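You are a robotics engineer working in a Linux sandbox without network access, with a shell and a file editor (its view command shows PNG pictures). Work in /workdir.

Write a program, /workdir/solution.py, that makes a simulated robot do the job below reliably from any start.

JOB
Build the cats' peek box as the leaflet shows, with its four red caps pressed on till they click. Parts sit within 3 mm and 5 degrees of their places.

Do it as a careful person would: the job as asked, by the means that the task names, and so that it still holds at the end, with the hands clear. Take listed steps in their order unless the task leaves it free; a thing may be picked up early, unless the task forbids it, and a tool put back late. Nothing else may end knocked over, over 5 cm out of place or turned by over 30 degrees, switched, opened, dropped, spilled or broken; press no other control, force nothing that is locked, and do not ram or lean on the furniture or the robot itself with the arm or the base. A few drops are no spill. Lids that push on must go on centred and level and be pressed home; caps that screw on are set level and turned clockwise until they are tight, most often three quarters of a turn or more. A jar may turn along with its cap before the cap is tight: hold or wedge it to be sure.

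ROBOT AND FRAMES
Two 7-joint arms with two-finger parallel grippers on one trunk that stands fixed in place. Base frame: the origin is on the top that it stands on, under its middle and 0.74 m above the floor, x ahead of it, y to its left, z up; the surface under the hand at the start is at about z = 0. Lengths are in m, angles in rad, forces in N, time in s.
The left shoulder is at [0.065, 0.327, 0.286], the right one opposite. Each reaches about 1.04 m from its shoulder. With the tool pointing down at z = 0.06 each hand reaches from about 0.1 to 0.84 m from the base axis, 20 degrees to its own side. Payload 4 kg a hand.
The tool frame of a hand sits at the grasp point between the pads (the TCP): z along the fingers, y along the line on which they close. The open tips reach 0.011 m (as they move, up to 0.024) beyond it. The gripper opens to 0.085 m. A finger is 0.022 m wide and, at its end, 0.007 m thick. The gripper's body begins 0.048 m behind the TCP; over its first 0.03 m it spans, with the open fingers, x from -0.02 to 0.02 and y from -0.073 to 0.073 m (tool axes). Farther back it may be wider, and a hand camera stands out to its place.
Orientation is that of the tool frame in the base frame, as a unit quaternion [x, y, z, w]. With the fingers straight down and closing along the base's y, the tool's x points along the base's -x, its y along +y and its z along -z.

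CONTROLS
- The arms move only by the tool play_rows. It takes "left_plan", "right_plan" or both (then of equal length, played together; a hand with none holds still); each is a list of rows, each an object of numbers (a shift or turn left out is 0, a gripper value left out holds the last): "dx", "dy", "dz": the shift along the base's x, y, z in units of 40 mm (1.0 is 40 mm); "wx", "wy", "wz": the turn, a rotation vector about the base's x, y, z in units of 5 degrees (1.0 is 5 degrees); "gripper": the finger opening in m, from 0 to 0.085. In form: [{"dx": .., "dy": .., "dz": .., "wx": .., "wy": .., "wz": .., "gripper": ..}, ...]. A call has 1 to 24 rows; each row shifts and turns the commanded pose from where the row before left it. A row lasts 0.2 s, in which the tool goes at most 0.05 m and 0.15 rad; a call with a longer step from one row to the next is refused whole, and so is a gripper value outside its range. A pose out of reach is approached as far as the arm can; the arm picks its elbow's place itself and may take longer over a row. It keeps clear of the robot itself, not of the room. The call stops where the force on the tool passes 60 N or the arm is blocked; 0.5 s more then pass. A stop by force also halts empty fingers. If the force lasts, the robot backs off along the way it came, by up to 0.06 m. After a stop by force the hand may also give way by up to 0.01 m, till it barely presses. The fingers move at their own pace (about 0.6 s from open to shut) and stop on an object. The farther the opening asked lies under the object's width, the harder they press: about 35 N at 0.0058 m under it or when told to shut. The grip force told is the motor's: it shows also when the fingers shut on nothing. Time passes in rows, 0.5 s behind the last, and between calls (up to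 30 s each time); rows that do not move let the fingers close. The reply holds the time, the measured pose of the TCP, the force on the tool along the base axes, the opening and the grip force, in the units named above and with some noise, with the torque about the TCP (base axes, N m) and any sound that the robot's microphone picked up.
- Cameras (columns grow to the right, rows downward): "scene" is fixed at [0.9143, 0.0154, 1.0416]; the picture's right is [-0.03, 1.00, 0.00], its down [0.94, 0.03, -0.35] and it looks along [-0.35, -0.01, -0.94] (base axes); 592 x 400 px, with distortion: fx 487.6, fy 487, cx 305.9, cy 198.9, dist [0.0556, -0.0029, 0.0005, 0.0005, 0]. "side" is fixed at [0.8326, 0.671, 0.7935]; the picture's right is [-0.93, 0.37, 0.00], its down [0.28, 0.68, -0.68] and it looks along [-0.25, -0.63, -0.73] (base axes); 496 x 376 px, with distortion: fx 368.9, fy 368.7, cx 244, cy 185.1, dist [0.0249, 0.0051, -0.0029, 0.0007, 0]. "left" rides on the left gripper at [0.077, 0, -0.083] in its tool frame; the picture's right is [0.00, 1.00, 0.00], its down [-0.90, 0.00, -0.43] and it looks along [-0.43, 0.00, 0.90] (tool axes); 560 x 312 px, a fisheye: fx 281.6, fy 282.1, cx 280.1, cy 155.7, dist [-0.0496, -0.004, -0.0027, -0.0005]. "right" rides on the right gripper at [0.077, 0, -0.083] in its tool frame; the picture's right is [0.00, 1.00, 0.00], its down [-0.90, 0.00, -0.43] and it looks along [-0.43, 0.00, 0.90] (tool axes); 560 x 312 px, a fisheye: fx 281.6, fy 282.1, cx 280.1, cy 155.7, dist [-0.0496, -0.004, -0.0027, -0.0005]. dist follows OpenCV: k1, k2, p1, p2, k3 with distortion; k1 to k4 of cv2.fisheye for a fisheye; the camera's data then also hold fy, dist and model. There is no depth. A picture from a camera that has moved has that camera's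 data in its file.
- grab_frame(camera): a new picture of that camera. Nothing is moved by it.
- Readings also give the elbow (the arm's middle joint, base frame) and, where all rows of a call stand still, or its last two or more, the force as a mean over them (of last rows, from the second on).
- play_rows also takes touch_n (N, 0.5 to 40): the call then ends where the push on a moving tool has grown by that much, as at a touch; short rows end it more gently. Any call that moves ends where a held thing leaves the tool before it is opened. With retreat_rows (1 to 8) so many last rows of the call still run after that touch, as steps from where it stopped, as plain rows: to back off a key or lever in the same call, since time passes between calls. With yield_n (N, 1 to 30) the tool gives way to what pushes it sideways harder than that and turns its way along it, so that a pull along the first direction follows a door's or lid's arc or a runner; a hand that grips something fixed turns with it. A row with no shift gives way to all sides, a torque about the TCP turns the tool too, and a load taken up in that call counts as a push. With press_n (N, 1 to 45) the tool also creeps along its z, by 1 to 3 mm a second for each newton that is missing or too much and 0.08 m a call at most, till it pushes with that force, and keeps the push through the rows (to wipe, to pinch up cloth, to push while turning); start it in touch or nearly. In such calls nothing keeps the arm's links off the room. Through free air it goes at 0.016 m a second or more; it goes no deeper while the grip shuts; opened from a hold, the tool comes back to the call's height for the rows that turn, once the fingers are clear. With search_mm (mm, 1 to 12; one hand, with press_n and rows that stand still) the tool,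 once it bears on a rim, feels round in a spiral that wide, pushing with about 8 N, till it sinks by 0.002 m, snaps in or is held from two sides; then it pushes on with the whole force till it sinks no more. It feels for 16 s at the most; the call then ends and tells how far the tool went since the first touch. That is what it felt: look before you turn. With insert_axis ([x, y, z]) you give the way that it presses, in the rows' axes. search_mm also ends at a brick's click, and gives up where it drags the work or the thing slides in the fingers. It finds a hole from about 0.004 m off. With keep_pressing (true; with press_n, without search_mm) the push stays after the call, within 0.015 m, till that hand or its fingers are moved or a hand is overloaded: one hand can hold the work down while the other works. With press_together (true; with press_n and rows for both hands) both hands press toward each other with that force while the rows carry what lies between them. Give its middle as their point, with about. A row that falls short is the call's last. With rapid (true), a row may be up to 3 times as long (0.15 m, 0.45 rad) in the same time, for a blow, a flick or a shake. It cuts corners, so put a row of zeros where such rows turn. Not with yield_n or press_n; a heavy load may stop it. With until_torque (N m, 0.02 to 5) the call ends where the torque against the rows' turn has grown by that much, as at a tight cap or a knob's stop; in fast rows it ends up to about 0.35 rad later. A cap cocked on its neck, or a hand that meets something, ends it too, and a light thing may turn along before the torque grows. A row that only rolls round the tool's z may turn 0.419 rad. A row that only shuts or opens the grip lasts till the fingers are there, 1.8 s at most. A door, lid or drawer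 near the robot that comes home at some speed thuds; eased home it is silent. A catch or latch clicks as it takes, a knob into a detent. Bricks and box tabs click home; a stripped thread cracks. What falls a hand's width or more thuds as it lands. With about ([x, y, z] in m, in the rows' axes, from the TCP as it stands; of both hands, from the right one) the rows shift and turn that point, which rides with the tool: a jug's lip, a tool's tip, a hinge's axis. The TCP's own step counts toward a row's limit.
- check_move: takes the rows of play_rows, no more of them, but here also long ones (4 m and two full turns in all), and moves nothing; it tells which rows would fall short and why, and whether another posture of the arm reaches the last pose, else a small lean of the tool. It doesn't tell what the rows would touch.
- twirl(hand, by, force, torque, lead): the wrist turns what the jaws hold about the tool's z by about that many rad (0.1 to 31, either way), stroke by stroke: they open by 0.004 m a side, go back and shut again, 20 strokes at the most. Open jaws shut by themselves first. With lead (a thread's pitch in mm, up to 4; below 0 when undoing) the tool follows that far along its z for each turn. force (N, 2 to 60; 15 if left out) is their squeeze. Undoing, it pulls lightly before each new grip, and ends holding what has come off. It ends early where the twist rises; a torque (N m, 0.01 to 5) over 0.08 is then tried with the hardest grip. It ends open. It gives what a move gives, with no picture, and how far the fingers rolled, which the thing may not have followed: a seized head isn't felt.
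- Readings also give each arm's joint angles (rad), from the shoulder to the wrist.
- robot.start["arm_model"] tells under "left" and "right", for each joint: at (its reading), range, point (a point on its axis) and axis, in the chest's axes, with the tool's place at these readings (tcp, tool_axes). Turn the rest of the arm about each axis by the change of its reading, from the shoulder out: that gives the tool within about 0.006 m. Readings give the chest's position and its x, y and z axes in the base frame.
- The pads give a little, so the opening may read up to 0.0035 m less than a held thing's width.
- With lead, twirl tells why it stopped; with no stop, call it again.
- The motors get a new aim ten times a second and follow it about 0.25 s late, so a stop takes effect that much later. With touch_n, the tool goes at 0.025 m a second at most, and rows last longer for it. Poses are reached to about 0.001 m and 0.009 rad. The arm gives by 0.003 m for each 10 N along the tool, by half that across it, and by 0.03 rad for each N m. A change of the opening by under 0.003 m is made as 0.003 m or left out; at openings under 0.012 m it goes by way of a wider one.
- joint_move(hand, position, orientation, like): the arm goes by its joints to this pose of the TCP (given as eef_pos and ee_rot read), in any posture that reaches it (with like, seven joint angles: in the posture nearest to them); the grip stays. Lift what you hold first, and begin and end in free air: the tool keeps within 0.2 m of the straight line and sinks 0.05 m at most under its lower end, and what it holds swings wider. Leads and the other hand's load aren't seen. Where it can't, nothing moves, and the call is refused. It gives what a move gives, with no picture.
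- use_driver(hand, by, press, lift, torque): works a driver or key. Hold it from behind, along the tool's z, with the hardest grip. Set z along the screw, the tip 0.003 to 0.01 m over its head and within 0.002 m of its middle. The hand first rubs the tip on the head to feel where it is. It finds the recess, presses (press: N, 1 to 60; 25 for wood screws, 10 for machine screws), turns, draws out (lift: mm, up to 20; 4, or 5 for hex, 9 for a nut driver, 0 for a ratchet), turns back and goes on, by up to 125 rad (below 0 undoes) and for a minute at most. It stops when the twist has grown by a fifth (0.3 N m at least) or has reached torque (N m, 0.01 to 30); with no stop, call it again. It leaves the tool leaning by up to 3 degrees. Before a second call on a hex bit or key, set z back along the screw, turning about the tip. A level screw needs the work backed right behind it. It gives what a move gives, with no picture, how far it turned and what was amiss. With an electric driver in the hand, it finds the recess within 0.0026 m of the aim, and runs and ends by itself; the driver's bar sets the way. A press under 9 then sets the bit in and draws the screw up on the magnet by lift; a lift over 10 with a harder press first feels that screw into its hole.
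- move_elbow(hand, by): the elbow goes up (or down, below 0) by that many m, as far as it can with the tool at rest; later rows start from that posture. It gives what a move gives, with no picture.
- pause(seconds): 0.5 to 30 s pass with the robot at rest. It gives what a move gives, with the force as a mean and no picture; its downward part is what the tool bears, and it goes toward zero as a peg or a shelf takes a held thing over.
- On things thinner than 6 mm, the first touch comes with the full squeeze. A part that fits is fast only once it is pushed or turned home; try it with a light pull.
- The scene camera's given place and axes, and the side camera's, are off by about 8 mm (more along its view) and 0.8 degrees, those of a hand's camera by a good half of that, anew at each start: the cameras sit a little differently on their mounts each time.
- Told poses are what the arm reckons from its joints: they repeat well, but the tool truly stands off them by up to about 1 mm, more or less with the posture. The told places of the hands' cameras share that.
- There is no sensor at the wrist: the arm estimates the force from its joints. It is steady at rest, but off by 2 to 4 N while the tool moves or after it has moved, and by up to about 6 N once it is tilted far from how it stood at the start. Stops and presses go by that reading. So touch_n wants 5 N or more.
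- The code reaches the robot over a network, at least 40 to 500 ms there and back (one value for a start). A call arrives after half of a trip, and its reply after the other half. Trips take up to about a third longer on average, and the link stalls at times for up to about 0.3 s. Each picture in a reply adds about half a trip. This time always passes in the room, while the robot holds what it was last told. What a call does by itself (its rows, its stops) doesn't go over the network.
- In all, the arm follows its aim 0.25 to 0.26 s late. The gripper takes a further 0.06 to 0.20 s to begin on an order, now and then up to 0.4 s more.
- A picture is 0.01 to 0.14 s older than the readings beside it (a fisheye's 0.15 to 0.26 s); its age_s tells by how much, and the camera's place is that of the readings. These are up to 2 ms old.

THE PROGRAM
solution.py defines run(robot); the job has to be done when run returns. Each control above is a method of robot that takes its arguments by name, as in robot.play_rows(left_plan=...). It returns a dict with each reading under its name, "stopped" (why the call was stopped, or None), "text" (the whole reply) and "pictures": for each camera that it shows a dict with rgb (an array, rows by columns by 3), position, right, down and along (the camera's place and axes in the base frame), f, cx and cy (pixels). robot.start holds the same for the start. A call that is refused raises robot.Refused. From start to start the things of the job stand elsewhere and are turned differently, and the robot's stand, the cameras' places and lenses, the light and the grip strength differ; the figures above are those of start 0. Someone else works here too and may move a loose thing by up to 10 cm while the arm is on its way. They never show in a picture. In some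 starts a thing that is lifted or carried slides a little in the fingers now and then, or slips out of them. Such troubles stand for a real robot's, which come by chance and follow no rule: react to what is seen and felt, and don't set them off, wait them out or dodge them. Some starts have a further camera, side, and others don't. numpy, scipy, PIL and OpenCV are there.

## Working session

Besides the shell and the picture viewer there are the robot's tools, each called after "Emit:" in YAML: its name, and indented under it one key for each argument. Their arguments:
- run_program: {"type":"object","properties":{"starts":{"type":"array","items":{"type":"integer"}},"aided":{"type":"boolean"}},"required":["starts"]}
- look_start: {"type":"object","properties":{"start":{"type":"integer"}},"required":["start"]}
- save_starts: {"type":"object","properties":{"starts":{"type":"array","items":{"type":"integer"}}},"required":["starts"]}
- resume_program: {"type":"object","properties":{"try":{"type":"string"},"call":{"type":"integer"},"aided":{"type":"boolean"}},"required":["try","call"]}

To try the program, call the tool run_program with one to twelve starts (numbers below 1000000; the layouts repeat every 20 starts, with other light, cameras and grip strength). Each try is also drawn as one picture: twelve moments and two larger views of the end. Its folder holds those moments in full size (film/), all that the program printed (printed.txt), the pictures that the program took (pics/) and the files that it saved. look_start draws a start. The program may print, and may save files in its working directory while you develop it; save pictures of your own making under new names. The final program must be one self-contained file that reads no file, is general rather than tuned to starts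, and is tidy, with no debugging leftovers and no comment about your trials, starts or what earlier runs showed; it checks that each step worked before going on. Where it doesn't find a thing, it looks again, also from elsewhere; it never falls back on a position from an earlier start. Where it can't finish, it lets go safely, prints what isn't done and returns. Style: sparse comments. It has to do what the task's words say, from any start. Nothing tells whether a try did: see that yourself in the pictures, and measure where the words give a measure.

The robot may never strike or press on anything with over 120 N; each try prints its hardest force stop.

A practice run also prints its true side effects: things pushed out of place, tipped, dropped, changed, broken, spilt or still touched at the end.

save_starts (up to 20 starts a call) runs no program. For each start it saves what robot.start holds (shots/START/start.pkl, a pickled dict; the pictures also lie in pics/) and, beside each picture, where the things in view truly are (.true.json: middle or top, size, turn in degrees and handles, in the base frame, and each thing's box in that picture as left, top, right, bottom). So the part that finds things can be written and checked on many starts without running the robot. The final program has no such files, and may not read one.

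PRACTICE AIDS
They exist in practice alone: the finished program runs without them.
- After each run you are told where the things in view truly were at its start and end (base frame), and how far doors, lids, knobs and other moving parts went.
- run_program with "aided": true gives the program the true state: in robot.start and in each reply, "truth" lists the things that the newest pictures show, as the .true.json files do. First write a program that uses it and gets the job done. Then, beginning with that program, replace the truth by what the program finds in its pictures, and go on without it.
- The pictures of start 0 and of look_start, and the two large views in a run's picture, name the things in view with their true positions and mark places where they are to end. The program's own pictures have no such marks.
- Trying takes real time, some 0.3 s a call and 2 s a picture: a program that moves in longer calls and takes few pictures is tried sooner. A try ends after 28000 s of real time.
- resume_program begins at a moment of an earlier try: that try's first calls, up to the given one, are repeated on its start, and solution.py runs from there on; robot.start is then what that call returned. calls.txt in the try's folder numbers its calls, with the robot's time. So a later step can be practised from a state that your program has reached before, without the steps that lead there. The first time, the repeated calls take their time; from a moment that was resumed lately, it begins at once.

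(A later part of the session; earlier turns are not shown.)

```bash
cd /workdir && cat src/g_find.py dev/tail.py dev/resume.py dev/x4.py dev/p1.py dev/sum.sh dev/lib.py
```

```text
# ---------------------------------------------------------------- finding the parts

CREDIBLE, SURE = 0.54, 0.7
# Where to search, from the mat's middle: at first for each shape, with a reach, and then for all that is missing.
FIRST_SEARCHES = [(LID, (-0.065, -0.28), (0.15, 0.15)), *[(shape, (0, 0.28), (0.2, 0.15)) for shape in PANELS],
                  (POST, (0.04, -0.2), (0.18, 0.4)), (CAP, (0.04, 0), (0.18, 0.5))]
DISTRICTS = [(0.06, -0.45), (0.05, -0.22), (0.08, 0.02), (0.02, 0.28), (-0.08, -0.38), (0.06, 0.48)]
MOUNTING = sigma(5, 5, 5, 0.6, 0.6, 0.6)
ARM_ERROR = sigma(1.5, 1.5, 1.5, 0.25, 0.25, 0.25)
SEATED = 0.0022
BOX_SHIFTS = np.array([(0, 0, 0), (5, 0, 0), (-5, 0, 0), (0, 5, 0), (0, -5, 0)]) * MM
# Spots on the floor's top and on the mat beside it, with their chroma under a neutral light.
SWATCHES = [(np.array([(x, y, z) for x in range(-70, 71, 20) for y in ys]) * MM, chroma)
            for ys, z, chroma in (((-45, -20, 20, 45), 16, (0.13, 0.37)), ((-110, 110), 0, (-0.075, -0.065)))]


def find_mat(views, centre, reach):
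    """The pose of the mat within reach (x, y) of a centre, as the best match of a blue oblong, or None."""
    cell, best, found = 0.005, 0.15, None
    span = BOARD.hi[:2] + reach + 0.03
    grid = np.stack(np.meshgrid(*(np.arange(-s, s, cell) for s in span), [MAT_TOP], indexing='ij'), -1)[:, :, 0]
    size = np.round(BOARD.hi[1::-1] / cell).astype(int) * 2 + 1
    tints = [view.tint('blue') * view.open_sight() for view in views]
    for yaw in range(-20, 21):
        spots = apply(flat(centre[0], centre[1], 0, yaw), grid)
        cells = [view.cells(view.project(spots)) for view in views]
        blue = (sum(tint[at] for tint, at in zip(tints, cells))
                / (sum(view.open_sight()[at] for view, at in zip(views, cells)) + 0.1))
        inner, outer = (cv2.boxFilter(blue, -1, tuple(size + rim), normalize=False) for rim in (0, 10))
        score = (3 * inner - 2 * outer) / size.prod() * (abs(grid[..., :2]) < reach).all(-1)
        if score.max() > best:
            best, found = score.max(), flat(*spots.reshape(-1, 3)[score.argmax(), :2], 0, yaw)
    return found


def lead(views, thing, scene):
    """By how much the pictures favour a thing's pose over its lookalikes."""
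    merits = [merit(views, Thing(thing.shape, T), scene) for T in lookalikes(thing.shape, thing.local)]
    return merits[0] - max(merits[1:], default=-100)


def on_mat(T):
    return flat(T[0, 3], T[1, 3], MAT_TOP, math.degrees(math.atan2(T[1, 0], T[0, 0])))


def marker(spot):
    """A stand-in to look at for the patch of table round a spot."""
    return Thing(PATCH, pose((spot[0], spot[1], 0)))


class Lookout(Room):
    """Finds the parts, and keeps track of them."""

    def survey(self):
        for arm in self.arms:
            arm.slide(shifted(arm.aim, max(0, 0.34 - arm.aim[2, 3]) * EZ))
            arm.repose(tool_pose((0.47, arm.outward * 0.4, 0.34), arm.outward * 60))
        scene = View(self.robot.grab_frame(camera='scene')['pictures']['scene'])
        self.board = Thing(BOARD, self.locate_mat([scene], (0.52, 0), (0.2, 0.35)))
        self.limits = surroundings(self.board.local)
        views = self.calibrate()
        self.balance(views)
        for spot in self.districts()[:4]:
            views += self.look_round(marker(spot), 0.31, 3)
        self.board.local = self.locate_mat(views, self.board.centre(), (0.06, 0.06))
        fit(views, [self.board], {self.board: sigma(10, 10, 0.1, 0.05, 0.05, 1)}, self.things, (6, 5, 4, 3, 2, 1.5, 1))
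        self.things.append(self.board)
        self.limits = surroundings(self.board.local)
        for shape, (x, y), reach in FIRST_SEARCHES:
            for thing in self.candidates(views, shape, apply(self.board.local, np.array([[x, y, 0]]))[0], reach):
                if self.missing(shape) and self.has_room(thing):
                    self.things.append(thing)
            if shape is LONG_DIVIDER:
                self.adjust(views)
        for shape in SEATS:
            self.hunt(shape)

    def locate_mat(self, views, centre, reach):
        for spots in ((), (0.25, -0.25), (0.0,)):
            views += [view for y in spots for view in self.look_round(marker((0.55, y)), 0.36, 2)]
            found = find_mat(views, centre, reach)
            if found is not None:
                return found
        raise Setback('the mat is not to be seen')

    def calibrate(self):
        """Finds the floor, and from it how the hands' cameras truly sit."""
        centre = self.board.centre()
        for distance in (0.25, 0.3):
            views = [view for arm in self.arms for view in self.look_round(marker(centre), distance, 4, [arm])]
            for T in search(views, FLOOR, centre, (0.15, 0.15), [self.board], count=3):
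                self.floor = Thing(FLOOR, on_mat(T))
                for arm in self.arms:
                    arm.mount.local = np.eye(4)
                free = {self.floor: sigma(10, 10, 0.05, 0.02, 0.02, 3), **{arm.mount: MOUNTING for arm in self.arms}}
                fit(views, [self.floor], free, (), (12, 10, 8, 8, 6, 6, 4, 4, 3, 3, 2, 2, 1.5))
                self.things = [self.floor]
                self.adjust(views)
                if min(support([view], self.floor)[0] for view in views) > CREDIBLE:
                    return views
                for view in views:
                    view.local = np.eye(4)
        raise Setback('the floor is not to be seen')

    def balance(self, views):
        for arm in self.arms:
            casts = [np.median(np.concatenate([view.chroma(apply(self.floor.local, spots)) for view in views
                                               if view.side == arm.side]), 0) - chroma for spots, chroma in SWATCHES]
            arm.mount.cast = np.float32(np.clip(np.mean(casts, 0), -0.2, 0.2))

    def adjust(self, views):
        """Makes the cameras' mounts and the things agree best with all the views."""
        free = {arm.mount: MOUNTING for arm in self.arms}
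        free.update({view: sigma(0.4, 0.4, 0.4, 0.06, 0.06, 0.06) for view in views})
        things = [t for t in self.things if t.shape is not BOARD]
        free.update({t: sigma(2, 2, 0.05 if t is self.floor else 1, 0.05, 0.05, 1) for t in things})
        fit(views, things, free, self.things, (2, 1.5, 1, 1, 0.8, 0.8))

    def districts(self):
        return list(apply(self.board.local, np.array([(x, y, 0) for x, y in DISTRICTS])))

    def missing(self, shape):
        return max(len(SEATS.get(shape, ())), 1) - sum(t.shape is shape for t in self.things)

    def has_room(self, thing):
        """Whether a thing would rest on something there, and not inside it."""
        others = Boxes.join([self.limits.pick([0])] + [t.shape.core.at(t.at()) for t in self.standing(thing)])
        inside = others.distance(apply(thing.local, thing.shape.filling)) < -MM
        return inside.mean() < 0.2 and thing.shape.hull.at(thing.local).gap(others) < 0.005

    def haunts(self, shape):
        """Likely poses in which a part is hard to make out by its colour: in the rack, or in the box."""
        poses = [self.floor.at() @ seat for seat in self.open_seats(shape)]
        if shape is LONG_DIVIDER:
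            poses += [T @ pose((0, 0, 0.6 * MM), turn(EX, lean)) for T in poses for lean in (-15, 15)]
        return poses + [self.board.local @ seat(x, y, 10.5) for x, y in RACK if shape is POST]

    def candidates(self, views, shape, centre, reach, tumbled=False, seeds=()):
        """The poses of a shape near a spot that the views bear out, best first."""
        scene = self.standing()
        count = 3 + 2 * self.missing(shape)
        poses = [T for anyhow in {False, tumbled} for T in search(views, shape, centre, reach, scene, anyhow, count)]
        poses += [T for T in self.haunts(shape) if (abs(T[:2, 3] - centre[:2]) < reach).all()]
        things = [Thing(shape, T) for T in [*seeds, *poses]]
        things = [t for t in things if self.has_room(t) or t.local[2, 3] > 0]
        things = [t for t in things if refine(views, t, scene) > CREDIBLE and self.has_room(t)]
        return sorted(things, key=lambda t: -merit(views, t, scene))

    def inspect(self, thing, views):
        """Looks at a loose thing from near by till its pose is beyond doubt, adding to views; tells if it is there."""
        distance, searched = 0.17 + thing.shape.radius / 2, False
        for _ in range(7):
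            near = [v for v in views if np.linalg.norm(v.eye()[:3, 3] - thing.centre()) < 1.6 * distance
                    and v.open_sight()[v.cells(v.project(thing.centre()))]]
            scene = self.standing(thing)
            if len(near) >= 2:
                trial = Thing(thing.shape, thing.local)
                share = refine(near, trial, scene)
                if share < SURE and len(near) >= 3 and not searched:
                    self.things.remove(thing)
                    found = self.candidates(near, thing.shape, thing.centre(), (0.02, 0.02), True, [trial.local])
                    self.things.append(thing)
                    if not found and share <= CREDIBLE:
                        return False
                    trial, share, searched = [*found, trial][0], SURE, True
                if share > CREDIBLE:
                    thing.local = trial.local
                    if (share >= SURE or searched) and lead(near, thing, scene) > (15 if thing.shape is POST else 4):
                        return True
            views.append(self.look_at([thing], distance, near))
        return searched

    def hunt(self, shape, near=None):
        """Searches till all the parts of a shape are accounted for: round a spot first, and then all over."""
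        for spot in [near] * 2 * (near is not None) + self.districts():
            if not self.missing(shape):
                return
            views = self.look_round(marker(spot), 0.26, 4)
            for thing in self.candidates(views, shape, np.array(spot), (0.15, 0.15), True):
                if self.missing(shape) and self.has_room(thing):
                    self.things.append(thing)
                    if not self.inspect(thing, views):
                        self.things.remove(thing)

    def register(self, views, *without, hand=None, places=()):
        """Lays the box on some views, as one hand reckons or else as both do; gives its support."""
        things, start, tried = [t for t in self.built() if t not in without], self.floor.local, []
        play = [view for view in views if view.side != hand]
        free = {self.floor: sigma(3, 3, 1, 0.1, 0.1, 1), **dict.fromkeys(play, ARM_ERROR)}
        for T in [start, *(shifted(start, by) for by in BOX_SHIFTS), *places]:
            self.floor.local = on_mat(T)
            for view in play:
                view.local = np.eye(4)
            fit(views, things, free, self.things, (4.5, 3.5) * bool(tried) + (2.6, 2, 1.6, 1.2, 1, 0.8))
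            share = pooled_support(views, things, self.things)
            tried.append((share + 0.03 * (not tried), [key.local for key in free]))
            if share > SURE:
                break
        for key, T in zip(free, max(tried, key=lambda trial: trial[0])[1]):
            key.local = T
        return pooled_support(views, things, self.things)

    def sits(self, part, views):
        """Whether the views show a part of the box on its seat, or too little of it to doubt that."""
        trial, scene = Thing(part.shape, part.at()), self.standing(part)
        fit(views, [trial], {trial: sigma(2, 2, 3, 1, 1, 2)}, scene)
        share, seen = support(views, trial, scene)
        return ((share - CREDIBLE) * seen > -5 and lead(views, trial, scene) > -10
                and misfit(part.shape, trial.local, part.at()) < SEATED + 0.04 / (seen + 1))

    def review(self):
        """Looks the box over: finds it again if it has moved, and takes the parts that do not sit for loose ones."""
        views = self.look_round(marker(self.floor.centre()), 0.27, 4)
        if self.register(views) < CREDIBLE:
            scene = [t for t in self.standing() if t not in self.built()]
            places = [T @ way for T in search(views, FLOOR, self.floor.centre(), (0.12, 0.12), scene, count=4)
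                      for way in FLOOR.alike]
            self.register(views, places=[T for T in places if apart(T, self.floor.local)[1] < 90])
        for shape in reversed(SEATS):
            for part in self.built():
                if part.shape is shape and not self.sits(part, views):
                    part.parent, part.local = None, part.at()
            if shape is LID and not self.open_seats(LID):
                break


# ======== dev instrumentation ========
import pickle, time, traceback, resource
np.set_printoptions(precision=2, suppress=True, linewidth=200)
LOG = open('log.txt', 'w'); REC = open('rec.pkl', 'wb'); DUMP = open('dump.pkl', 'wb')
class G: lifts = 0; origin = None; n = 0; clock = 0; truth = None; job = None; k = 0; t0 = time.process_time()
_print = print
def log(*a): _print(f'[{G.n} {G.clock:.0f}]', *a, file=LOG, flush=True)
def print(*a): log('PRINT', *a)
def mmdeg(d): return np.r_[d[:3] * 1000, np.degrees(d[3:])]
def brief(T):
    return f'{np.round(T[:3,3]*1000).astype(int)} z{np.round(T[:3,2],2)} yaw{math.degrees(math.atan2(T[1,0],T[0,0])):.0f}'
class Proxy:
    def __init__(s, r): s.r = r; s.start = r.start; s.Refused = r.Refused; s.rec('start', r.start)
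    def rec(s, name, r):
        q = dict(r)
        if q.get('pictures'): q['pictures'] = {c: {k: v for k, v in p.items() if k != 'rgb'} for c, p in q['pictures'].items()}
        pickle.dump((name, G.n, q), REC); REC.flush()
    def __getattr__(s, name):
        def f(**k):
            try: r = getattr(s.r, name)(**k)
            except s.r.Refused as e: log('REFUSED', name, e); s.rec(name, {'refused': str(e)}); raise
            G.n += 1; G.clock = r.get('clock', G.clock); s.rec(name, r)
            if r.get('truth'): G.truth = r['truth']
            for p in (r.get('pictures') or {}).values(): p['n'] = G.n
            if name == 'check_move':
                if 'fall short' in r['text']: log('check', r['text'][:260].replace('\n', ' '))
            elif name != 'grab_frame':
                extra = [l for l in r['text'].split('\n') if not l.startswith(('left', 'right', 'chest', 'clock', 'truth'))]
                extra = [e.split('; the commanded')[0].replace('the force on the tool changed by as much as was asked', 'touch')[:200] for e in extra]
                if extra or name != 'play_rows': log('   ', name, *extra)
            return r
        return f
_vi = View.__init__
def _view_init(s, picture, *a): _vi(s, picture, *a); s.n = picture.get('n')
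View.__init__ = _view_init
def dump(tag, views):
    J = G.job; G.k += 1
    things = [(t.shape.name, t.local, t.parent if not isinstance(t.parent, Thing) else 'floor') for t in J.things]
    pickle.dump(dict(k=G.k, tag=tag, n=G.n, things=things, truth=G.truth,
                     views=[(v.n, v.side, v.mount.local, v.local, v.tools, v.robot_boxes.poses, v.robot_boxes.half) for v in views],
                     origin=G.origin, casts={a.side: a.mount.cast for a in J.arms}, clicked=[J.things.index(t) for t in J.clicked if t in J.things], arms=[(a.mount.local, a.camera, a.aim, a.grip) for a in J.arms]), DUMP); DUMP.flush()
    return f'#{G.k}'
def wrap(cls, name):
    def deco(after):
        old = getattr(cls, name)
        def new(*a, **k): return after(old, *a, **k)
        setattr(cls, name, new)
    return deco
def true_gap(t):
    c = [(np.array(x['centre']) - t.centre(G.job.tools()), x) for x in G.truth or [] if x['name'].endswith(t.shape.name)]
    if not c: return ''
    d, x = min(c, key=lambda d: np.linalg.norm(d[0])); return f"true{np.round(d*1000,1)} yaw{x['yaw']} tilt{x['tilt']}"
@wrap(Job, 'survey')
def _(old, s):
    old(s); log('survey done cpu', round(time.process_time() - G.t0), 'mounts', *[mmdeg(offset(a.mount.local, np.eye(4))) for a in s.arms], 'casts', *[a.mount.cast for a in s.arms], dump('survey', []))
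    for t in s.things: log('   ', t.shape.name, brief(t.at()))
@wrap(Job, 'adjust')
def _(old, s, views):
    old(s, views); log('adjust', np.array([support([v], s.floor, s.things)[0] for v in views[:8]]), dump('adjust', views))
@wrap(Job, 'candidates')
def _(old, s, views, shape, *a):
    r = old(s, views, shape, *a); log('cand', shape.name, [(round(support(views, t, s.standing())[0], 2), np.round(t.centre() * 1000).astype(int).tolist()) for t in r[:7]].__repr__().replace('np.float64', ''), dump('cand', views)); return r
@wrap(Job, 'inspect')
def _(old, s, t, views):
    n = len(views); r = old(s, t, views)
    log('inspect', t.shape.name, r, f'+{len(views)-n}', round(support(views, t, s.standing())[0], 2), round(lead(views, t, s.standing())), brief(t.local), true_gap(t), dump('inspect', views)); return r
@wrap(Job, 'plan')
def _(old, s, parts, seats):
    t = time.process_time(); p = old(s, parts, seats); P, W, C = grasps(p.part.shape)
    if p.seat is None: log('PLAN', p.part.shape.name, 'NO SEAT', p.cost, brief(p.part.local), true_gap(p.part), dump('plan', [])); return p
    log('PLAN', p.part.shape.name, round(p.cost, 2), brief(p.part.local), 'seat', np.round(p.seat[:3, 3] * 1000), *[f'{a.side} {brief(P[g])}' for a, g in p.holds],
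        'lean', round(math.degrees(leaning(p.part.local @ P[p.holds[0][1]]))), round(math.degrees(leaning(s.floor.at() @ p.seat @ P[p.holds[-1][1]]))), 'cpu', round(time.process_time() - t, 1), dump('plan', []))
    G.seat = p.seat; return p
@wrap(Job, 'plan_shove')
def _(old, s, part):
    t = time.process_time(); r = old(s, part); log('SHOVE', r[0].side, brief(r[1]), r[2] * 1000, 'cpu', round(time.process_time() - t, 1)); return r
@wrap(Job, 'take')
def _(old, s, arm, part, Gp, *a):
    log('take', arm.side, 'err', mmdeg(offset(arm.at(), part.at(s.tools()) @ Gp)), true_gap(part))
    try: old(s, arm, part, Gp, *a)
    finally: log('   width', arm.read('grip_width'), arm.read('grip_force'), arm.read('contact_force'))
    G.nominal = part.local
def seat_err(s, arm): return mmdeg(offset(arm.held.at(s.tools()), s.floor.at() @ G.seat))
@wrap(Job, 'gauge')
def _(old, s, arm, views, box=False):
    f = s.floor.local.copy()
    try: old(s, arm, views, box)
    finally: log('gauge', np.array([support([v], arm.held, s.things)[0] for v in views] + [pooled_support(views, s.built(), s.things)]), 'inhand', mmdeg(offset(arm.held.local, G.nominal)).round(1), 'floor', mmdeg(offset(s.floor.local, f))[[0, 1, 2, 5]].round(1),
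        'obs', mmdeg(offset(views[-1].local, np.eye(4)))[:3].round(1), 'err', seat_err(s, arm).round(1) if box else '', dump('gauge', views))
@wrap(Fitting, 'lower')
def _(old, s, h, *a, **k):
    r = old(s, h, *a, **k); log('      lower', round(h * 1000, 1), np.round(s.aside * 1000, 1), seat_err(s.job, s.arm).round(1), s.arm.read('contact_force')); return r
@wrap(Fitting, 'thread')
def _(old, s, gate):
    n = G.lifts
    try: old(s, gate)
    finally: log('THREAD', s.part.shape.name, round(gate * 1000), 'tries', G.lifts - n + 1)
@wrap(Fitting, 'lift')
def _(old, s, h): G.lifts += 1; log('      lift', s.heights()[::4] * 1000); old(s, h)
@wrap(Job, 'sits')
def _(old, s, part, views):
    r = old(s, part, views); t, scene = Thing(part.shape, part.at()), s.standing(part); fit(views, [t], {t: sigma(2, 2, 3, 1, 1, 2)}, scene)
    log('sits', part.shape.name, r, mmdeg(offset(t.local, part.at())).round(1), 'misfit', round(misfit(part.shape, t.local, part.at()) * 1000, 1), np.array(support(views, t, scene)), 'lead', round(lead(views, t, scene)), true_gap(part), dump('sits', views)); return r
@wrap(Job, 'register')
def _(old, s, views, *a, **k):
    f = s.floor.local.copy(); r = old(s, views, *a, **k)
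    if 'hand' not in k or r < SURE: log('register', round(r, 2), mmdeg(offset(s.floor.local, f))[[0, 1, 2, 5]].round(1))
    return r
@wrap(Job, 'press')
def _(old, s, cap):
    _play = Arm.play; seat = cap.local
    def spy(a, *x, **k):
        r = _play(a, *x, **k); log('   press at', ((apply(a.at(), tip_reach(0) * EZ[None])[0] - (s.floor.at() @ seat)[:3, 3]) * 1000).round(1), a.read('contact_force'), r and r[:60]); return r
    Arm.play = spy
    try: return old(s, cap)
    finally: Arm.play = _play
for _name in ('add', 'review', 'set_down', 'hand_over', 'hunt'):
    def _mk(name):
        @wrap(Job, name)
        def _(old, s, *a):
            if name != 'hunt' or s.missing(a[0]): log('==', name, getattr(a[0], 'name', '') if a else '', dump(name, []))
            return old(s, *a)
    _mk(_name)
_ji = Job.__init__
def _job_init(s, r): G.job = s; _ji(s, r)
Job.__init__ = _job_init
_run = run
def run(robot):
    try: _run(Proxy(robot))
    except Exception: log(traceback.format_exc()); _print('CRASH')
    log('END cpu', round(time.process_time() - G.t0), 'MB', resource.getrusage(0).ru_maxrss // 1024)
# resume.py RUN k [experiment.py] : builds a solution.py that restores dump k of RUN (resume at the last moving call before it)
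import base64,zlib
exec(open('/workdir/dev/lib.py').read())
R=Run(sys.argv[1]); d=R.D[int(sys.argv[2])]
n=max(m for m in R.R if m<=d['n'] and R.R[m][0] not in('grab_frame','check_move'))
start={k:v for k,v in R.R[0][1].items() if k not in('truth','text')}
if d.get('origin'): start=d['origin']
blob=base64.b85encode(zlib.compress(pickle.dumps((start,{k:v for k,v in d.items() if k not in('views','truth','origin')})))).decode()
src=''.join(open(f).read() for f in sorted(glob.glob('/workdir/src/*.py')))+open('/workdir/dev/tail.py').read()
src+=f'''
import base64,zlib
ORIGIN,STATE=pickle.loads(zlib.decompress(base64.b85decode({blob!r})))
def _restored(s,r):
    G.job=s; now=r.start; G.origin=ORIGIN
    r.start={{**ORIGIN,'pictures':{{c:{{**p,'rgb':np.zeros((4,4,3))}} for c,p in ORIGIN['pictures'].items()}}}}
    _ji(s,r); s.readings=now
    names={{x.name:x for x in (FLOOR,BOARD,*SEATS)}}
    s.things=[Thing(names[n],T,p) for n,T,p in STATE['things']]
    s.floor=next(t for t in s.things if t.shape is FLOOR); s.board=next(t for t in s.things if t.shape is BOARD); s.limits=surroundings(s.board.local)
    for t in s.things:
        if t.parent=='floor': t.parent=s.floor
    for a,(m,c,aim,grip) in zip(s.arms,STATE['arms']):
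        a.mount.local,a.camera,a.aim,a.grip=m,c,aim,grip; a.mount.cast=STATE.get('casts',{{}}).get(a.side,a.mount.cast)
        a.held=next((t for t in s.things if t.parent==a.side),None)
        if a.held: G.nominal=a.held.local
    s.clicked={{s.things[i] for i in STATE.get('clicked',[])}}
Job.__init__=_restored
Job.survey=lambda s: None
'''
if len(sys.argv)>3: src+=open(sys.argv[3]).read()
open('/workdir/solution.py','w').write(src); compile(src,'s','exec')
base=len(open(R.dir+'/calls.txt').readlines())-max(R.R)
print('resume',os.path.basename(R.dir),'call',n+base)
_add = Job.add
def _once(s, shape):
    if shape is POST: raise KeyError('enough')
    return _add(s, shape)
Job.add = _once
exec(open('/workdir/dev/lib.py').read())
R=Run(sys.argv[1]); J,_=job(R,int(sys.argv[2])); shape=BYNAME[sys.argv[3]]
parts=J.loose(shape); t=time.time(); p=J.plan(parts,J.open_seats(shape)); print('plan',p.cost,p.part.centre(),p.seat is not None,[(a.side,grasps(shape)[0][g][:3,3]*1000) for a,g in p.holds],round(time.time()-t,1))
if p.holds:
    a,g=p.holds[0]; print('opening',J.opening(p.part,p.part.local@grasps(shape)[0][g],grasps(shape)[1][g]))
for i in range(3):
    t=time.time(); a,T,push=J.plan_shove(p.part); print(a.side,T[:3,3]*1000,push*1000,round(time.time()-t,1))
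#!/bin/bash
# sum.sh RUN : one line per start
for d in /workdir/runs/$1*; do echo "${d##*/}: $(grep -E "THREAD|PRINT|END|== (hand|set|hunt)|Error|REFUSED|False" $d/log.txt | grep -v "tries 1$" | sed -E 's/PRINT //; s/Setback: //; s/ \[-? ?[0-9. -]+\]//g; s/^\[([0-9]+) [0-9]+\]/\1/' | cut -c1-70 | head -${2:-24} | tr '\n' '|')"; done
import pickle,glob,sys,os,time
for f in sorted(glob.glob('/workdir/src/*.py')): exec(compile(open(f).read(),f,'exec'))
sys.path.insert(0,'/workdir/dev')
from mont import mont
np.set_printoptions(precision=2,suppress=True,linewidth=170)
TOLD={'left':pose((0.07683,-0.00097,-0.0833),rot(np.radians([-20,-19.98,88.33]))),'right':pose((0.07575,-0.00035,-0.08225),rot(np.radians([-20,-19.98,88.33])))}
def fingers(w):
    h=w/2*1000; t=(-0.0335+math.sqrt(0.0575**2-(w/2-0.0055)**2))*1000
    return Boxes.spans(*[b for s in (-1,1) for b in ((-12.5,12.5,s*(h-1),s*(h+9),t-40,t+1),(-21,21,s*(h-1),s*(h+33),t-80,t-36))])
def mkview(f,mounts):
    r=pickle.load(open(f,'rb')); side,p=list(r['pictures'].items())[0]
    v=View(p,side,mounts[side]); T=v.told@inv(TOLD[side]); v.tools={side:T}
    v.robot_boxes=fingers(r['last'][side+'_grip_width'] if 'last' in r else 0.085).at(T); v.name=os.path.basename(f)[:-4]; v.truth=r.get('truth')
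    return v
def draw(v,things,scene=(),s=2,box=None):
    im=cv2.resize(v.rgb.astype(np.uint8)[:,:,::-1],None,fx=s,fy=s,interpolation=cv2.INTER_CUBIC); im=np.ascontiguousarray(im); allp=[]
    for si in sightings([v],things,scene):
        gap,trust,uv,n,q=si.match(1.0); allp.append(uv)
        for p,g,t in zip(uv,gap,trust):
            c=(0,255,0) if t>0.4 and abs(g)<0.6 else (0,255,255) if t>0.4 else (255,0,255)
            cv2.circle(im,tuple(np.round(((p+0.5)*s-0.5)*16).astype(int)),10 if s<3 else 16,c,-1,cv2.LINE_AA,4)
    if box:
        c=v.project(box[0][None])[0] if box[0] is not None else np.concatenate(allp).mean(0)
        c=((c+.5)*s).astype(int); w,h=box[1]*s//2,box[2]*s//2
        im=np.pad(im,((2000,2000),(2000,2000),(0,0)))[2000+c[1]-h:2000+c[1]+h,2000+c[0]-w:2000+c[0]+w].copy()
    cv2.putText(im,getattr(v,'name',''),(4,16),0,0.55,(0,255,0),1)
    return im
def mmdeg(d): return np.r_[d[:3]*1000,np.degrees(d[3:])]
def ortho(v,o,u,w,hu,hv,res=0.00025,grid=0.01,gain=1):
    a=np.arange(-hu,hu,res);b=np.arange(-hv,hv,res)
    X=np.array(o)+a[None,:,None]*np.array(u)+b[:,None,None]*np.array(w)
    m=v.project(X).astype(np.float32)
    im=np.clip(cv2.remap(v.rgb[:,:,::-1].copy(),m[...,0],m[...,1],cv2.INTER_CUBIC)*gain,0,255).astype(np.uint8)
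    for g in np.arange(-50,51)*grid:
        for h in np.arange(-50,51)*grid:
            cv2.circle(im,(int(round((g+hu)/res)),int(round((h+hv)/res))),2 if (abs(g)<1e-6 or abs(h)<1e-6) else 1,(255,0,255),-1)
    cv2.putText(im,getattr(v,'name',''),(4,16),0,0.55,(0,255,0),1)
    return im
SH={'peek box floor':FLOOR,'peek box lid':LID,'corner post':POST,'post cap':CAP,'long wall':LONG_WALL,'short wall':SHORT_WALL,'long divider':LONG_DIVIDER,'short divider':SHORT_DIVIDER}
def gt(s):
    D=pickle.load(open('/workdir/dev/gt.pkl','rb'))[s]; mounts={k:Mount() for k in D['mounts']}
    for k in mounts: mounts[k].local=D['mounts'][k]
    views=[]
    for n,j in D['jit'].items():
        v=mkview(f'/workdir/runs/009_start{s}/{n}.pkl',mounts); v.local=j; views.append(v)
    return views,[Thing(SH[n],T) for n,T,t in D['things']],Thing(BOARD,flat(D['fx']+.03,D['fy']-.004,0))
STARTS=(101,103,106,109,111,113,115,116)
import json
def loads(f):
    out=[]
    with open(f,'rb') as h:
        while True:
            try: out.append(pickle.load(h))
            except Exception: return out
BYNAME={s.name:s for s in (*SH.values(),BOARD)}
class Run:
    def __init__(s,name):
        s.dir=glob.glob(f'/workdir/runs/{name}*')[0]; s.D={d['k']:d for d in loads(s.dir+'/dump.pkl')}; s.R={n:(nm,r) for nm,n,r in loads(s.dir+'/rec.pkl')}
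    def pic(s,n,side):
        p=dict(s.R[n][1]['pictures'][side]); files=sorted((f for f in glob.glob(s.dir+'/pics/*.png') if int(os.path.basename(f).split('_')[0])),key=lambda f:int(os.path.basename(f).split('_')[0]))
        grabs=[m for m in sorted(s.R) if s.R[m][0]=='grab_frame']; f=files[grabs.index(n)-len(grabs)]; assert side in f and len(files)==len(grabs),(len(files),len(grabs))
        p['rgb']=cv2.imread(f)[:,:,::-1]; return p
    def state(s,k):
        d=s.D[k]; things=[Thing(BYNAME[n],T,p) for n,T,p in d['things']]
        floor=next((t for t in things if t.shape is FLOOR),None)
        for t in things:
            if t.parent=='floor': t.parent=floor
        views=[]
        for n,side,m,l,tools,bp,bh in d['views']:
            mt=Mount(); mt.local=m; mt.cast=d.get('casts',{}).get(side,mt.cast); v=View(s.pic(n,side),side,mt); v.local=l; v.tools=tools; v.robot_boxes=Boxes(bp,bh); v.name=f'#{k} {n} {side}'; views.append(v)
        return views,things
def job(R,k):
    class Fake:
        class Refused(Exception): pass
    d=R.D[k]; r=Fake(); o=d.get('origin') or R.R[0][1]; r.start={**o,'pictures':{c:{**p,'rgb':np.zeros((4,4,3))} for c,p in o['pictures'].items()}}
    J=Job(r); n=max(m for m in R.R if m<=d['n'] and R.R[m][0] not in('grab_frame','check_move')); J.readings=dict(R.R[n][1])
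    views,J.things=R.state(k); J.floor=next(t for t in J.things if t.shape is FLOOR); J.board=next(t for t in J.things if t.shape is BOARD); J.limits=surroundings(J.board.local)
    for a,(m,c,aim,grip) in zip(J.arms,d['arms']):
        a.mount.local,a.camera,a.aim,a.grip=m,c,aim,grip; a.mount.cast=d.get('casts',{}).get(a.side,a.mount.cast); a.held=next((t for t in J.things if t.parent==a.side),None)
    return J,views
def put(J,a,T,w=None):
    a.aim=T; J.readings[a.side+'_eef_pos']=T[:3,3]; J.readings[a.side+'_ee_rot']=Rotation.from_matrix(T[:3,:3]).as_quat()
    if w is not None: J.readings[a.side+'_grip_width']=w
```

```bash
cd /workdir && cat src/c_vision.py src/d_search.py
```

```text
# ---------------------------------------------------------------- model fitting

# Each colour is a line and a width in the plane of log(red / green) and log(green / blue).
COLOURS = {'blue': (-0.16, -0.17, -0.03, -0.01, 0.07), 'green': (-0.8, 0.1, -0.25, 0.14, 0.16),
           'red': (0.62, 0.08, 1.15, 0.2, 0.17), 'orange': (0.53, 0.38, 0.76, 1.1, 0.1),
           'yellow': (0.08, 0.62, 0.27, 1.5, 0.12), 'brown': (0.14, 0.2, 0.45, 0.7, 0.16),
           'pale': (0.05, 0.25, 0.24, 0.48, 0.09), 'white': (0.04, 0.06, 0.16, 0.26, 0.075)}
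LATTICE = np.array(list(itertools.product((-1, 0, 1), repeat=3)))


class Thing:
    """A shape at a pose, given in the base frame or in its parent's (another thing, or a hand's name)."""

    def __init__(self, shape, local, parent=None):
        self.shape, self.local, self.parent = shape, local, parent

    def frame(self, tools=None):
        if self.parent is None:
            return np.eye(4)
        return tools[self.parent] if isinstance(self.parent, str) else self.parent.at(tools)

    def at(self, tools=None):
        return self.frame(tools) @ self.local

    def centre(self, tools=None):
        return apply(self.at(tools), self.shape.middle[None])[0]

    def chain(self):
        return [self] + (self.parent.chain() if isinstance(self.parent, Thing) else [])


class Mount:
    """How a camera truly sits, from where it is said to, and its colour cast."""

    def __init__(self):
        self.local, self.cast = np.eye(4), np.zeros(2, np.float32)


class View:
    def __init__(self, picture, side=None, mount=None):
        self.side, self.mount, self.tools = side, mount or Mount(), {}
        self.robot_boxes = Boxes(np.zeros((0, 4, 4)), np.zeros((0, 3)))
        self.rgb = picture['rgb'].astype(np.float32)
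        self.size = np.array(self.rgb.shape[1::-1])
        axes = np.column_stack([picture[k] for k in ('right', 'down', 'along')])
        self.told = pose(picture['position'], rot(rotvec(axes)))
        self.focal = np.array([picture['f'], picture.get('fy', picture['f'])])
        self.centre = np.array([picture['cx'], picture['cy']])
        self.dist, self.fisheye = picture.get('dist', np.zeros(5)), picture.get('model') == 'fisheye'
        self.local, self.maps = np.eye(4), {}

    def eye(self, riding=False):
        """The camera's pose; the arm's own error does not count for what rides on the same hand."""
        return self.told @ self.mount.local @ (np.eye(4) if riding else self.local)

    def pixels(self, q):
        d = self.dist
        if self.fisheye:
            r = np.hypot(q[..., 0], q[..., 1]) + 1e-9
            t = np.minimum(np.arctan2(r, q[..., 2]), 1.5)
            t2 = t * t
            xy = q[..., :2] * (t * (1 + t2 * (d[0] + t2 * (d[1] + t2 * (d[2] + t2 * d[3])))) / r)[..., None]
        else:
            xy = np.clip(q[..., :2] / np.maximum(q[..., 2:], 0.01), -1.5, 1.5)
            r2 = (xy * xy).sum(-1, keepdims=True)
            tangent = np.array([d[3], d[2]])
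            xy = xy * (1 + r2 * (d[0] + r2 * (d[1] + r2 * d[4])) + 2 * (xy @ tangent)[..., None]) + r2 * tangent
        return xy * self.focal + self.centre

    def project(self, points):
        eye = self.eye()
        return self.pixels((points - eye[:3, 3]) @ eye[:3, :3])

    def shows(self, uv, margin=4):
        framed = ((uv > margin) & (uv < self.size - 1 - margin)).all(-1)
        return framed & (np.linalg.norm(uv - self.centre, axis=-1) < 276 - margin) if self.fisheye else framed

    def sample(self, image, uv):
        flat_uv = uv.reshape(-1, 2).astype(np.float32)
        padded = np.pad(flat_uv, ((0, -len(flat_uv) % 512), (0, 0))).reshape(-1, 512, 2)
        out = cv2.remap(image, padded, None, cv2.INTER_LINEAR, borderMode=cv2.BORDER_REPLICATE)
        return out.reshape(-1, *image.shape[2:])[:len(flat_uv)].reshape(*uv.shape[:-1], *image.shape[2:])

    def logs(self):
        return np.log(cv2.GaussianBlur(self.rgb, (0, 0), 0.8) + 12)

    def chroma(self, points):
        return -np.diff(self.sample(self.logs(), self.project(points)))

    def tint(self, colour):
        """How well each pixel's hue and saturation suit a colour."""
        logs, (a0, b0, a1, b1, width) = self.logs(), COLOURS[colour]
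        a, b = np.moveaxis(-np.diff(logs) - self.mount.cast - np.float32([a0, b0]), -1, 0)
        t = np.clip((a * (a1 - a0) + b * (b1 - b0)) / ((a1 - a0) ** 2 + (b1 - b0) ** 2), 0, 1)
        suits = 1 / (1 + (((a - t * (a1 - a0)) ** 2 + (b - t * (b1 - b0)) ** 2) / width ** 2) ** 2)
        if colour == 'brown':
            # Posts have much the hue of the table: only their many edges set them apart.
            slope = np.hypot(cv2.Scharr(logs[..., 1], -1, 1, 0), cv2.Scharr(logs[..., 1], -1, 0, 1)) / 16
            suits *= np.minimum(cv2.GaussianBlur(np.minimum(slope, 0.25), (0, 0), 5) / 0.09, 1)
        return suits

    def open_sight(self):
        """The pixels that the robot's own hands do not cover."""
        if 'open' not in self.maps:
            mask = self.shows(np.dstack(np.meshgrid(*map(np.arange, self.size))), 2).astype(np.uint8)
            for points in apply(self.robot_boxes.poses, LATTICE * self.robot_boxes.half[:, None]):
                points = points[(points - self.told[:3, 3]) @ self.told[:3, 2] > 0.01]
                if len(points) > 3:
                    cv2.fillConvexPoly(mask, cv2.convexHull(self.project(points).astype(np.int32)), 0)
            self.maps['open'] = mask > 0
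        return self.maps['open']

    def cells(self, uv):
        u, v = (np.clip(uv[..., i] + 0.5, 0, self.size[i] - 1).astype(np.intp) for i in (0, 1))
        return v, u

    def edge_map(self, blur):
        """For eight directions, how much more edge runs that way at a pixel than around it."""
        if blur not in self.maps:
            smooth = cv2.GaussianBlur(self.rgb, (0, 0), 0.7)
            gx, gy = (cv2.Scharr(smooth, -1, *d) / (16 * (smooth.mean(2, keepdims=True) + 40))
                      for d in ((1, 0), (0, 1)))
            c, s = (cv2.GaussianBlur(t.sum(2), (0, 0), 0.7) for t in (gy * gy - gx * gx, -2 * gx * gy))
            power = np.hypot(c, s) + 1e-9
            layers = []
            for angle in np.arange(8) * math.pi / 4:
                edge = power / (power + 0.008) * np.maximum((c * math.cos(angle) + s * math.sin(angle)) / power, 0) ** 2
                layers.append(cv2.GaussianBlur(edge, (0, 0), blur) - 0.7 * cv2.blur(edge, (31, 31)))
            self.maps[blur] = (np.dstack(layers) * 120).astype(np.int8)
        return self.maps[blur]

    def steps_across(self, uv, normal, reach):
        """Offsets and strengths of the colour steps on each short line across an expected edge."""
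        at = np.arange(-reach - 1.5, reach + 1.6, 0.5)
        along = normal[:, ::-1] * (1, -1)
        grid = (uv[:, None, None] + at[:, None, None] * normal[:, None, None]
                + np.array([-1.5, -0.5, 0.5, 1.5])[:, None] * along[:, None, None])
        profile = ndimage.gaussian_filter1d(self.sample(self.rgb, grid).mean(2), 1.0, axis=1, mode='nearest')
        slope = np.linalg.norm(profile[:, 3:-1] - profile[:, 1:-3], axis=-1)
        before, here, after = slope[:, :-2], slope[:, 1:-1], slope[:, 2:]
        peak = (here > before) & (here >= after)
        where = at[3:-3] + 0.25 * (before - after) / np.minimum(before - 2 * here + after, -1e-6)
        contrast = here / (profile[:, 3:-3].mean(-1) + 40)
        return np.where(peak, where, 0), np.where(peak, contrast, 0)


class Sighting:
    """The edge points of one thing that one view can see."""

    def __init__(self, view, thing, others):
        self.view, self.thing = view, thing
        self.riding = thing.chain()[-1].parent == view.side
        eye, T = view.eye(self.riding), thing.at(view.tools)
        points, along = thing.shape.edges(apply(inv(T), eye[None, :3, 3])[0])
        self.points, self.along = points, along
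        uv, _, _, length = self.image()
        keep = view.shows(uv) & (length > 0.2)
        if keep.any():
            world = apply(T, points[keep])
            keep[keep] = ~(others.hides(eye[:3, 3], world, 0.6 * MM) | view.robot_boxes.hides(eye[:3, 3], world, 0))
        self.points, self.along = points[keep], along[keep]
        self.share = np.minimum(1, length[keep] * thing.shape.step / MM / 4)

    def image(self):
        T = inv(self.view.eye(self.riding)) @ self.thing.at(self.view.tools)
        q = apply(T, self.points)
        uv = self.view.pixels(q)
        ahead = self.view.pixels(q + self.along @ T[:3, :3].T * 0.01 * MM) - uv
        return uv, unit(ahead)[:, ::-1] * (1, -1), q, np.linalg.norm(ahead, axis=1) * 100

    def match(self, spread):
        """Offset of the likeliest picture edge from each model point, and the trust in it."""
        uv, normal, q, _ = self.image()
        where, contrast = self.view.steps_across(uv, normal, math.ceil(2.5 * spread))
        odds = np.minimum(contrast / 0.04, 5) ** 2 * np.exp(-0.5 * (where / spread) ** 2)
        best = odds.argmax(1)[:, None]
        trust = np.take_along_axis(odds, best, 1)[:, 0] / (odds.sum(1) + 1)
        return np.take_along_axis(where, best, 1)[:, 0], trust, uv, normal, q

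    def support(self):
        gap, trust = self.match(1.0)[:2]
        return (trust * np.exp(-0.5 * (gap / 0.9) ** 2)) @ self.share, self.share.sum()

    def equations(self, spread):
        gap, trust, uv, normal, q = self.match(spread)
        view, eye = self.view, self.view.eye(self.riding)
        slope = np.einsum('nkj,nj->nk', view.pixels(q[:, None] + np.eye(3) * 1e-5) - uv[:, None], normal) * 1e5
        by_eye = -np.c_[slope, np.cross(q, slope)]
        blocks = {view.mount: by_eye} if self.riding else {view.mount: by_eye, view: by_eye}
        for link in self.thing.chain():
            to_parent = inv(link.frame(view.tools)) @ eye
            push = slope @ to_parent[:3, :3].T
            blocks[link] = np.c_[push, np.cross(apply(to_parent, q) - link.local[:3, 3], push)]
        return blocks, gap, trust * self.share / (1 + (gap / (0.6 * spread)) ** 2)


def sightings(views, things, scene):
    found = []
    for view in views:
        others = Boxes.join(t.shape.core.at(t.at(view.tools)) for t in {*scene, *things})
        found += [Sighting(view, thing, others) for thing in things]
    return [s for s in found if len(s.points) > 3]


def sigma(x, y, z, rx, ry, rz):
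    """Spreads of a pose, from mm and degrees."""
    return np.r_[np.array([x, y, z]) * MM, np.radians([rx, ry, rz])]


def fit(views, things, free, scene=(), spreads=(3, 2.2, 1.6, 1.2, 1, 0.8, 0.8)):
    """Lays the things' edges on the pictures by moving all that free names, within the spreads it gives."""
    slots = {key: slice(6 * i, 6 * i + 6) for i, key in enumerate(free)}
    before = {key: key.local.copy() if isinstance(key, Thing) else np.eye(4) for key in free}
    prior = np.concatenate([free[key] for key in free]) ** -2.0
    for i, spread in enumerate(spreads):
        if i % 3 == 0:
            seen = sightings(views, things, scene)
        H = np.diag(prior)
        g = prior * np.concatenate([offset(before[key], key.local) for key in free])
        for s in seen:
            blocks, gap, weight = s.equations(spread)
            keys = [key for key in blocks if key in slots]
            if keys:
                index = np.concatenate([np.r_[slots[key]] for key in keys])
                J = np.hstack([blocks[key] for key in keys])
                weighted = J.T * weight * 1.5
                H[np.ix_(index, index)] += weighted @ J
                g[index] += weighted @ gap
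        move = np.linalg.solve(H, g)
        for key in free:
            key.local = nudged(key.local, move[slots[key]])


def support(views, thing, scene=()):
    """The share of a thing's edges in view that the pictures bear out, and how many are in view."""
    total = sum((np.array(s.support()) for s in sightings(views, [thing], scene)), np.zeros(2))
    return total[0] / (total[1] + 5), total[1]


def pooled_support(views, things, scene):
    total = sum((np.array(s.support()) for s in sightings(views, things, scene)), np.zeros(2))
    return total[0] / (total[1] + 5)


# ---------------------------------------------------------------- searching

ANYHOW = sigma(6, 6, 6, 8, 8, 8)
RANDOM = np.random.default_rng(1)


class ColourField:
    """How well each spot in a block of space agrees with a colour in all the views that show it."""

    def __init__(self, views, colour, lo, hi, solids, cell=0.006):
        self.lo, self.cell = np.array(lo, float), cell
        axes = [np.arange(a, b, cell, dtype=np.float32) for a, b in zip(lo, hi)]
        self.spots = np.stack(np.meshgrid(*axes, indexing='ij'), -1)
        total, count = np.zeros((2, *self.spots.shape[:-1]), np.float32)
        for view in views:
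            at = view.cells(view.project(self.spots))
            total += (view.tint(colour) * view.open_sight())[at]
            count += view.open_sight()[at]
        self.value = total / (count + 0.4)
        likely = self.value > 0.3
        self.value[likely] *= solids.distance(self.spots[likely]) > 0

    def at(self, points):
        index = np.moveaxis((points - self.lo) / self.cell, -1, 0)
        return ndimage.map_coordinates(self.value, index, order=1, mode='nearest')

    def draw(self, count):
        weight = np.maximum(self.value.ravel().astype(float) - 0.35, 1e-4) ** 2
        spots = self.spots.reshape(-1, 3)[RANDOM.choice(len(weight), count, p=weight / weight.sum())]
        return spots + RANDOM.uniform(-0.5, 0.5, (count, 3)) * self.cell


class EdgeField:
    """The edges in some views that known things do not account for."""

    def __init__(self, views, scene):
        self.views, self.maps = views, {}
        known = {view: np.zeros((*view.size[::-1], 8), np.uint8) for view in views}
        for s in sightings(views, scene, scene):
            uv, normal, _, length = s.image()
            run = normal[:, ::-1] * (-1, 1)
            for way, side in itertools.product((-0.33, 0, 0.33), (-1, 0, 1)):
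                at = s.view.cells(uv + run * (length * way * s.thing.shape.step / MM)[:, None])
                known[s.view][(*at, (heading(run) + side) % 8)] = 1
        for view in views:
            taken = cv2.dilate(known[view], np.ones((5, 5))) > 0
            for blur in (2.0, 1.0):
                self.maps[view, blur] = np.where(taken, np.int8(0), view.edge_map(blur))

    def scores(self, shape, poses, blur, points):
        """Edge support of each pose; it takes support in every direction to score well."""
        which = np.random.default_rng(0).permutation(np.flatnonzero(shape.kind != HOLLOW))[:points]
        group = abs(shape.along[which]).argmax(1)
        total, count = np.zeros((2, len(poses) * 3))
        back = inv(poses)
        for view in self.views:
            eye = view.eye()
            near = np.flatnonzero(view.shows(view.project(middle(shape, poses)), -30))
            k, n = np.nonzero(shape.facing(back[near, :3, :3] @ eye[:3, 3] + back[near, :3, 3], which))
            T = (inv(eye) @ poses[near]).astype(np.float32)
            q = apply(T, shape.points[which].astype(np.float32))[k, n]
            uv = view.pixels(q)
            run = view.pixels(q + (shape.along[which] @ np.swapaxes(T[:, :3, :3], 1, 2))[k, n] * MM) - uv
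            at, slot = view.cells(uv), near[k] * 3 + group[n]
            weight = view.open_sight()[at] * np.hypot(run[:, 0], run[:, 1])
            total += np.bincount(slot, self.maps[view, blur][(*at, heading(run))] * weight, len(total))
            count += np.bincount(slot, weight, len(total))
        total, count = total.reshape(-1, 3) / 120, count.reshape(-1, 3)
        overall = total.sum(1) / (count.sum(1) + 20)
        return (overall + ((total + 8 * overall[:, None]) / (count + 8)).min(1)) * (1 + blur) / 2


def heading(run):
    return np.round(np.arctan2(run[:, 1], run[:, 0]) * 8 / math.pi).astype(int) % 8


def resting_turns(shape):
    """The ways in which a part can stand or lie by itself on a level top."""
    if shape in (FLOOR, LID, BOARD):
        return [np.eye(3)]
    lying = [turn(EX, 90), turn(EX, -90)]
    if shape is POST:
        return [np.eye(3), np.eye(3), *lying, turn(EY, 90), turn(EY, -90)]
    return [np.eye(3), turn(EX, 180), *lying]


def lowest(shape, R):
    if shape is CAP:
        r, z = shape.profile.T
        return (R[..., 2, 2, None] * z - np.hypot(R[..., 2, 0], R[..., 2, 1])[..., None] * r).min(-1)
    return (R[..., 2, :] @ shape.hull.corners().reshape(-1, 3).T).min(-1)


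def placed(shape, middles, R):
    return pose(middles - R @ shape.middle, R)


def middle(shape, poses):
    return poses[..., :3, 3] + poses[..., :3, :3] @ shape.middle


def distinct(shape, poses, scores, count, room):
    """The best poses whose extents differ by more than room."""
    order = np.argsort(-scores)
    ends = (poses[:, :3, :3] * (shape.hi - shape.middle))[order]
    spread = np.einsum('nij,nkj->nik', ends, ends).reshape(-1, 9) / shape.radius
    marks, chosen = np.c_[middle(shape, poses)[order], spread * 0.6], []
    left = np.ones(len(order), bool)
    while left.any() and len(chosen) < count:
        chosen.append(left.argmax())
        left &= np.linalg.norm(marks - marks[chosen[-1]], axis=1) > room
    return order[chosen]


def search(views, shape, centre, reach, scene, tumbled=False, count=8):
    """Likely poses of a shape whose middle is within reach (x, y) of a centre, resting level unless tumbled."""
    span = np.r_[np.array(reach) + shape.radius, 0]
    solids, edges = Boxes.join(t.shape.core.at(t.at()) for t in scene), EdgeField(views, scene)
    top = 0.125 if tumbled else 0.095
    field = ColourField(views, shape.colour, centre * (1, 1, 0) - span + 0.002 * EZ,
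                        centre * (1, 1, 0) + span + top * EZ, solids)

    def tint(poses):
        return np.minimum(field.at(apply(poses, shape.filling)).mean(-1), 0.75)

    def score(poses, blur, points):
        parts = np.array_split(poses, len(poses) // 1500 + 1)
        return np.concatenate([edges.scores(shape, part, blur, points) for part in parts]) + 0.6 * tint(poses)

    ground, drawn = Relief(solids), []
    for _ in range(8 if tumbled else 4):
        draws = 20000
        if tumbled:
            R = Rotation.random(draws, RANDOM).as_matrix()
        else:
            rests = np.array(resting_turns(shape))
            R = rot(RANDOM.uniform(0, 2 * math.pi, (draws, 1)) * EZ) @ rests[RANDOM.integers(len(rests), size=draws)]
        seen_at = shape.filling[RANDOM.integers(len(shape.filling), size=draws)] - shape.middle
        poses = placed(shape, field.draw(draws) - np.einsum('nij,nj->ni', R, seen_at), R)
        if not tumbled:
            poses[:, 2, 3] = np.quantile(ground.at(apply(poses, shape.filling)), 0.9, axis=1) - lowest(shape, R)
        poses = poses[(poses[:, 2, 3] + lowest(shape, R) > -0.004)
                      & (abs(middle(shape, poses) - centre)[:, :2] < reach).all(1)]
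        liking = tint(poses) + RANDOM.uniform(0, 0.1, len(poses))
        drawn.append(poses[liking > max(np.sort(liking)[-4000:][0], liking.max() - 0.35)])
    poses = np.concatenate(drawn)
    scores = score(poses, 2.0, 50)
    for kept, size, blur in ((120, 4, 2.0), (70, 3, 2.0), (50, 2.5, 1.0), (30, 2, 1.0), (20, 1.5, 1.0), (14, 1, 1.0)):
        poses = np.repeat(poses[distinct(shape, poses, scores, kept, 0.009)], 24, 0)
        freedom = np.ones(6) if tumbled or size < 2.2 else np.array([1, 1, 0, 0, 0, 1])
        jolt = RANDOM.normal(size=(len(poses), 6)) * freedom * size * MM * RANDOM.uniform(0.3, 1.3, (len(poses), 1))
        jolt[::24] = 0
        poses = placed(shape, middle(shape, poses) + jolt[:, :3],
                       rot(jolt[:, 3:] * 1.5 / shape.radius) @ poses[:, :3, :3])
        scores = score(poses, blur, 90)
    return list(poses[distinct(shape, poses, scores, count, 0.014)])


def slides(views, part, scene):
    """The likeliest poses of a held part that may have slid and swung between the pads, or spun on its knob."""
    shape, edges, poses = part.shape, EdgeField(views, scene), part.local[None]
    for copies, size, blur, kept, room in ((3000, 1, 2.0, 30, 0.004), (40, 0.25, 1.0, 5, 0.002)):
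        poses = np.repeat(poses, copies, 0)
        jolts = RANDOM.normal(size=(len(poses), 7)) * RANDOM.uniform(0.05, 1, (len(poses), 1)) * size
        slips = jolts[:, :6] * sigma(7, 0.3, 9, 0.3, 16, 0.3)
        spins = jolts[:, 6:] * EZ * math.radians(8) * (shape is LID)
        poses = pose(slips[:, :3], rot(slips[:, 3:])) @ poses @ pose(R=rot(spins))
        scores = edges.scores(shape, views[0].tools[part.parent] @ poses, blur, 120)
        poses = poses[distinct(shape, poses, scores, kept, room)]
    return poses


def lookalikes(shape, T):
    """The poses in which a part fills the same space but differs in its details."""
    if shape is POST:
        about = np.array([0, 0, 0.0405])
        turns = [turn(EX, flip) @ turn(EZ, 90 * k) for flip in (0, 180) for k in range(4)]
    elif shape is CAP:
        about = shape.middle
        turns = [turn(EZ, 360 * k / count) @ turn(EX, 30 * ring)
                 for ring, count in enumerate((1, 6, 10, 12, 10, 6, 1)) for k in range(count)]
    else:
        about = shape.middle
        turns = [np.eye(3)] + [turn(EX, 180)] * (shape in (LONG_DIVIDER, SHORT_DIVIDER))
    return [T @ pose(about - R @ about, R) for R in turns]


def merit(views, thing, scene):
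    share, seen = support(views, thing, scene)
    return (share - 0.4) * seen


def levelled(shape, T, within):
    """The pose with its slight tilt taken out, if that is under so many degrees."""
    up = max((R[2] for R in resting_turns(shape)), key=lambda up: T[2, :3] @ up)
    if shape is CAP and abs(T[2, 2]) < 0.7:
        up = unit(T[2, :3] * (1, 1, 0))
    if T[2, :3] @ up < math.cos(math.radians(within)):
        return None
    return placed(shape, middle(shape, T), swing(T[:3, :3] @ up, EZ) @ T[:3, :3])


def refine(views, thing, scene):
    """Fits a loose thing, in the best of its lookalike poses and level if it is all but so; gives its support."""
    shape = thing.shape
    fit(views, [thing], {thing: ANYHOW}, scene, (2.5, 1.8, 1.3, 1))
    if support(views, thing, scene)[0] < 0.35:
        return 0
    trials = [Thing(shape, T) for T in lookalikes(shape, thing.local)]
    trials = sorted(trials, key=lambda trial: -merit(views, trial, scene))[:4]
    for trial in trials:
        fit(views, [trial], {trial: ANYHOW}, scene, (1.6, 1.3, 1, 0.8))
    thing.local = max(trials, key=lambda trial: merit(views, trial, scene)).local
    level = levelled(shape, thing.local, max(1.2, 0.12 / shape.radius))
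    if level is not None:
        thing.local = level
        fit(views, [thing], {thing: sigma(3, 3, 3, 0.05, 0.05, 4)}, scene, (1.3, 1, 0.8))
    return support(views, thing, scene)[0]
```

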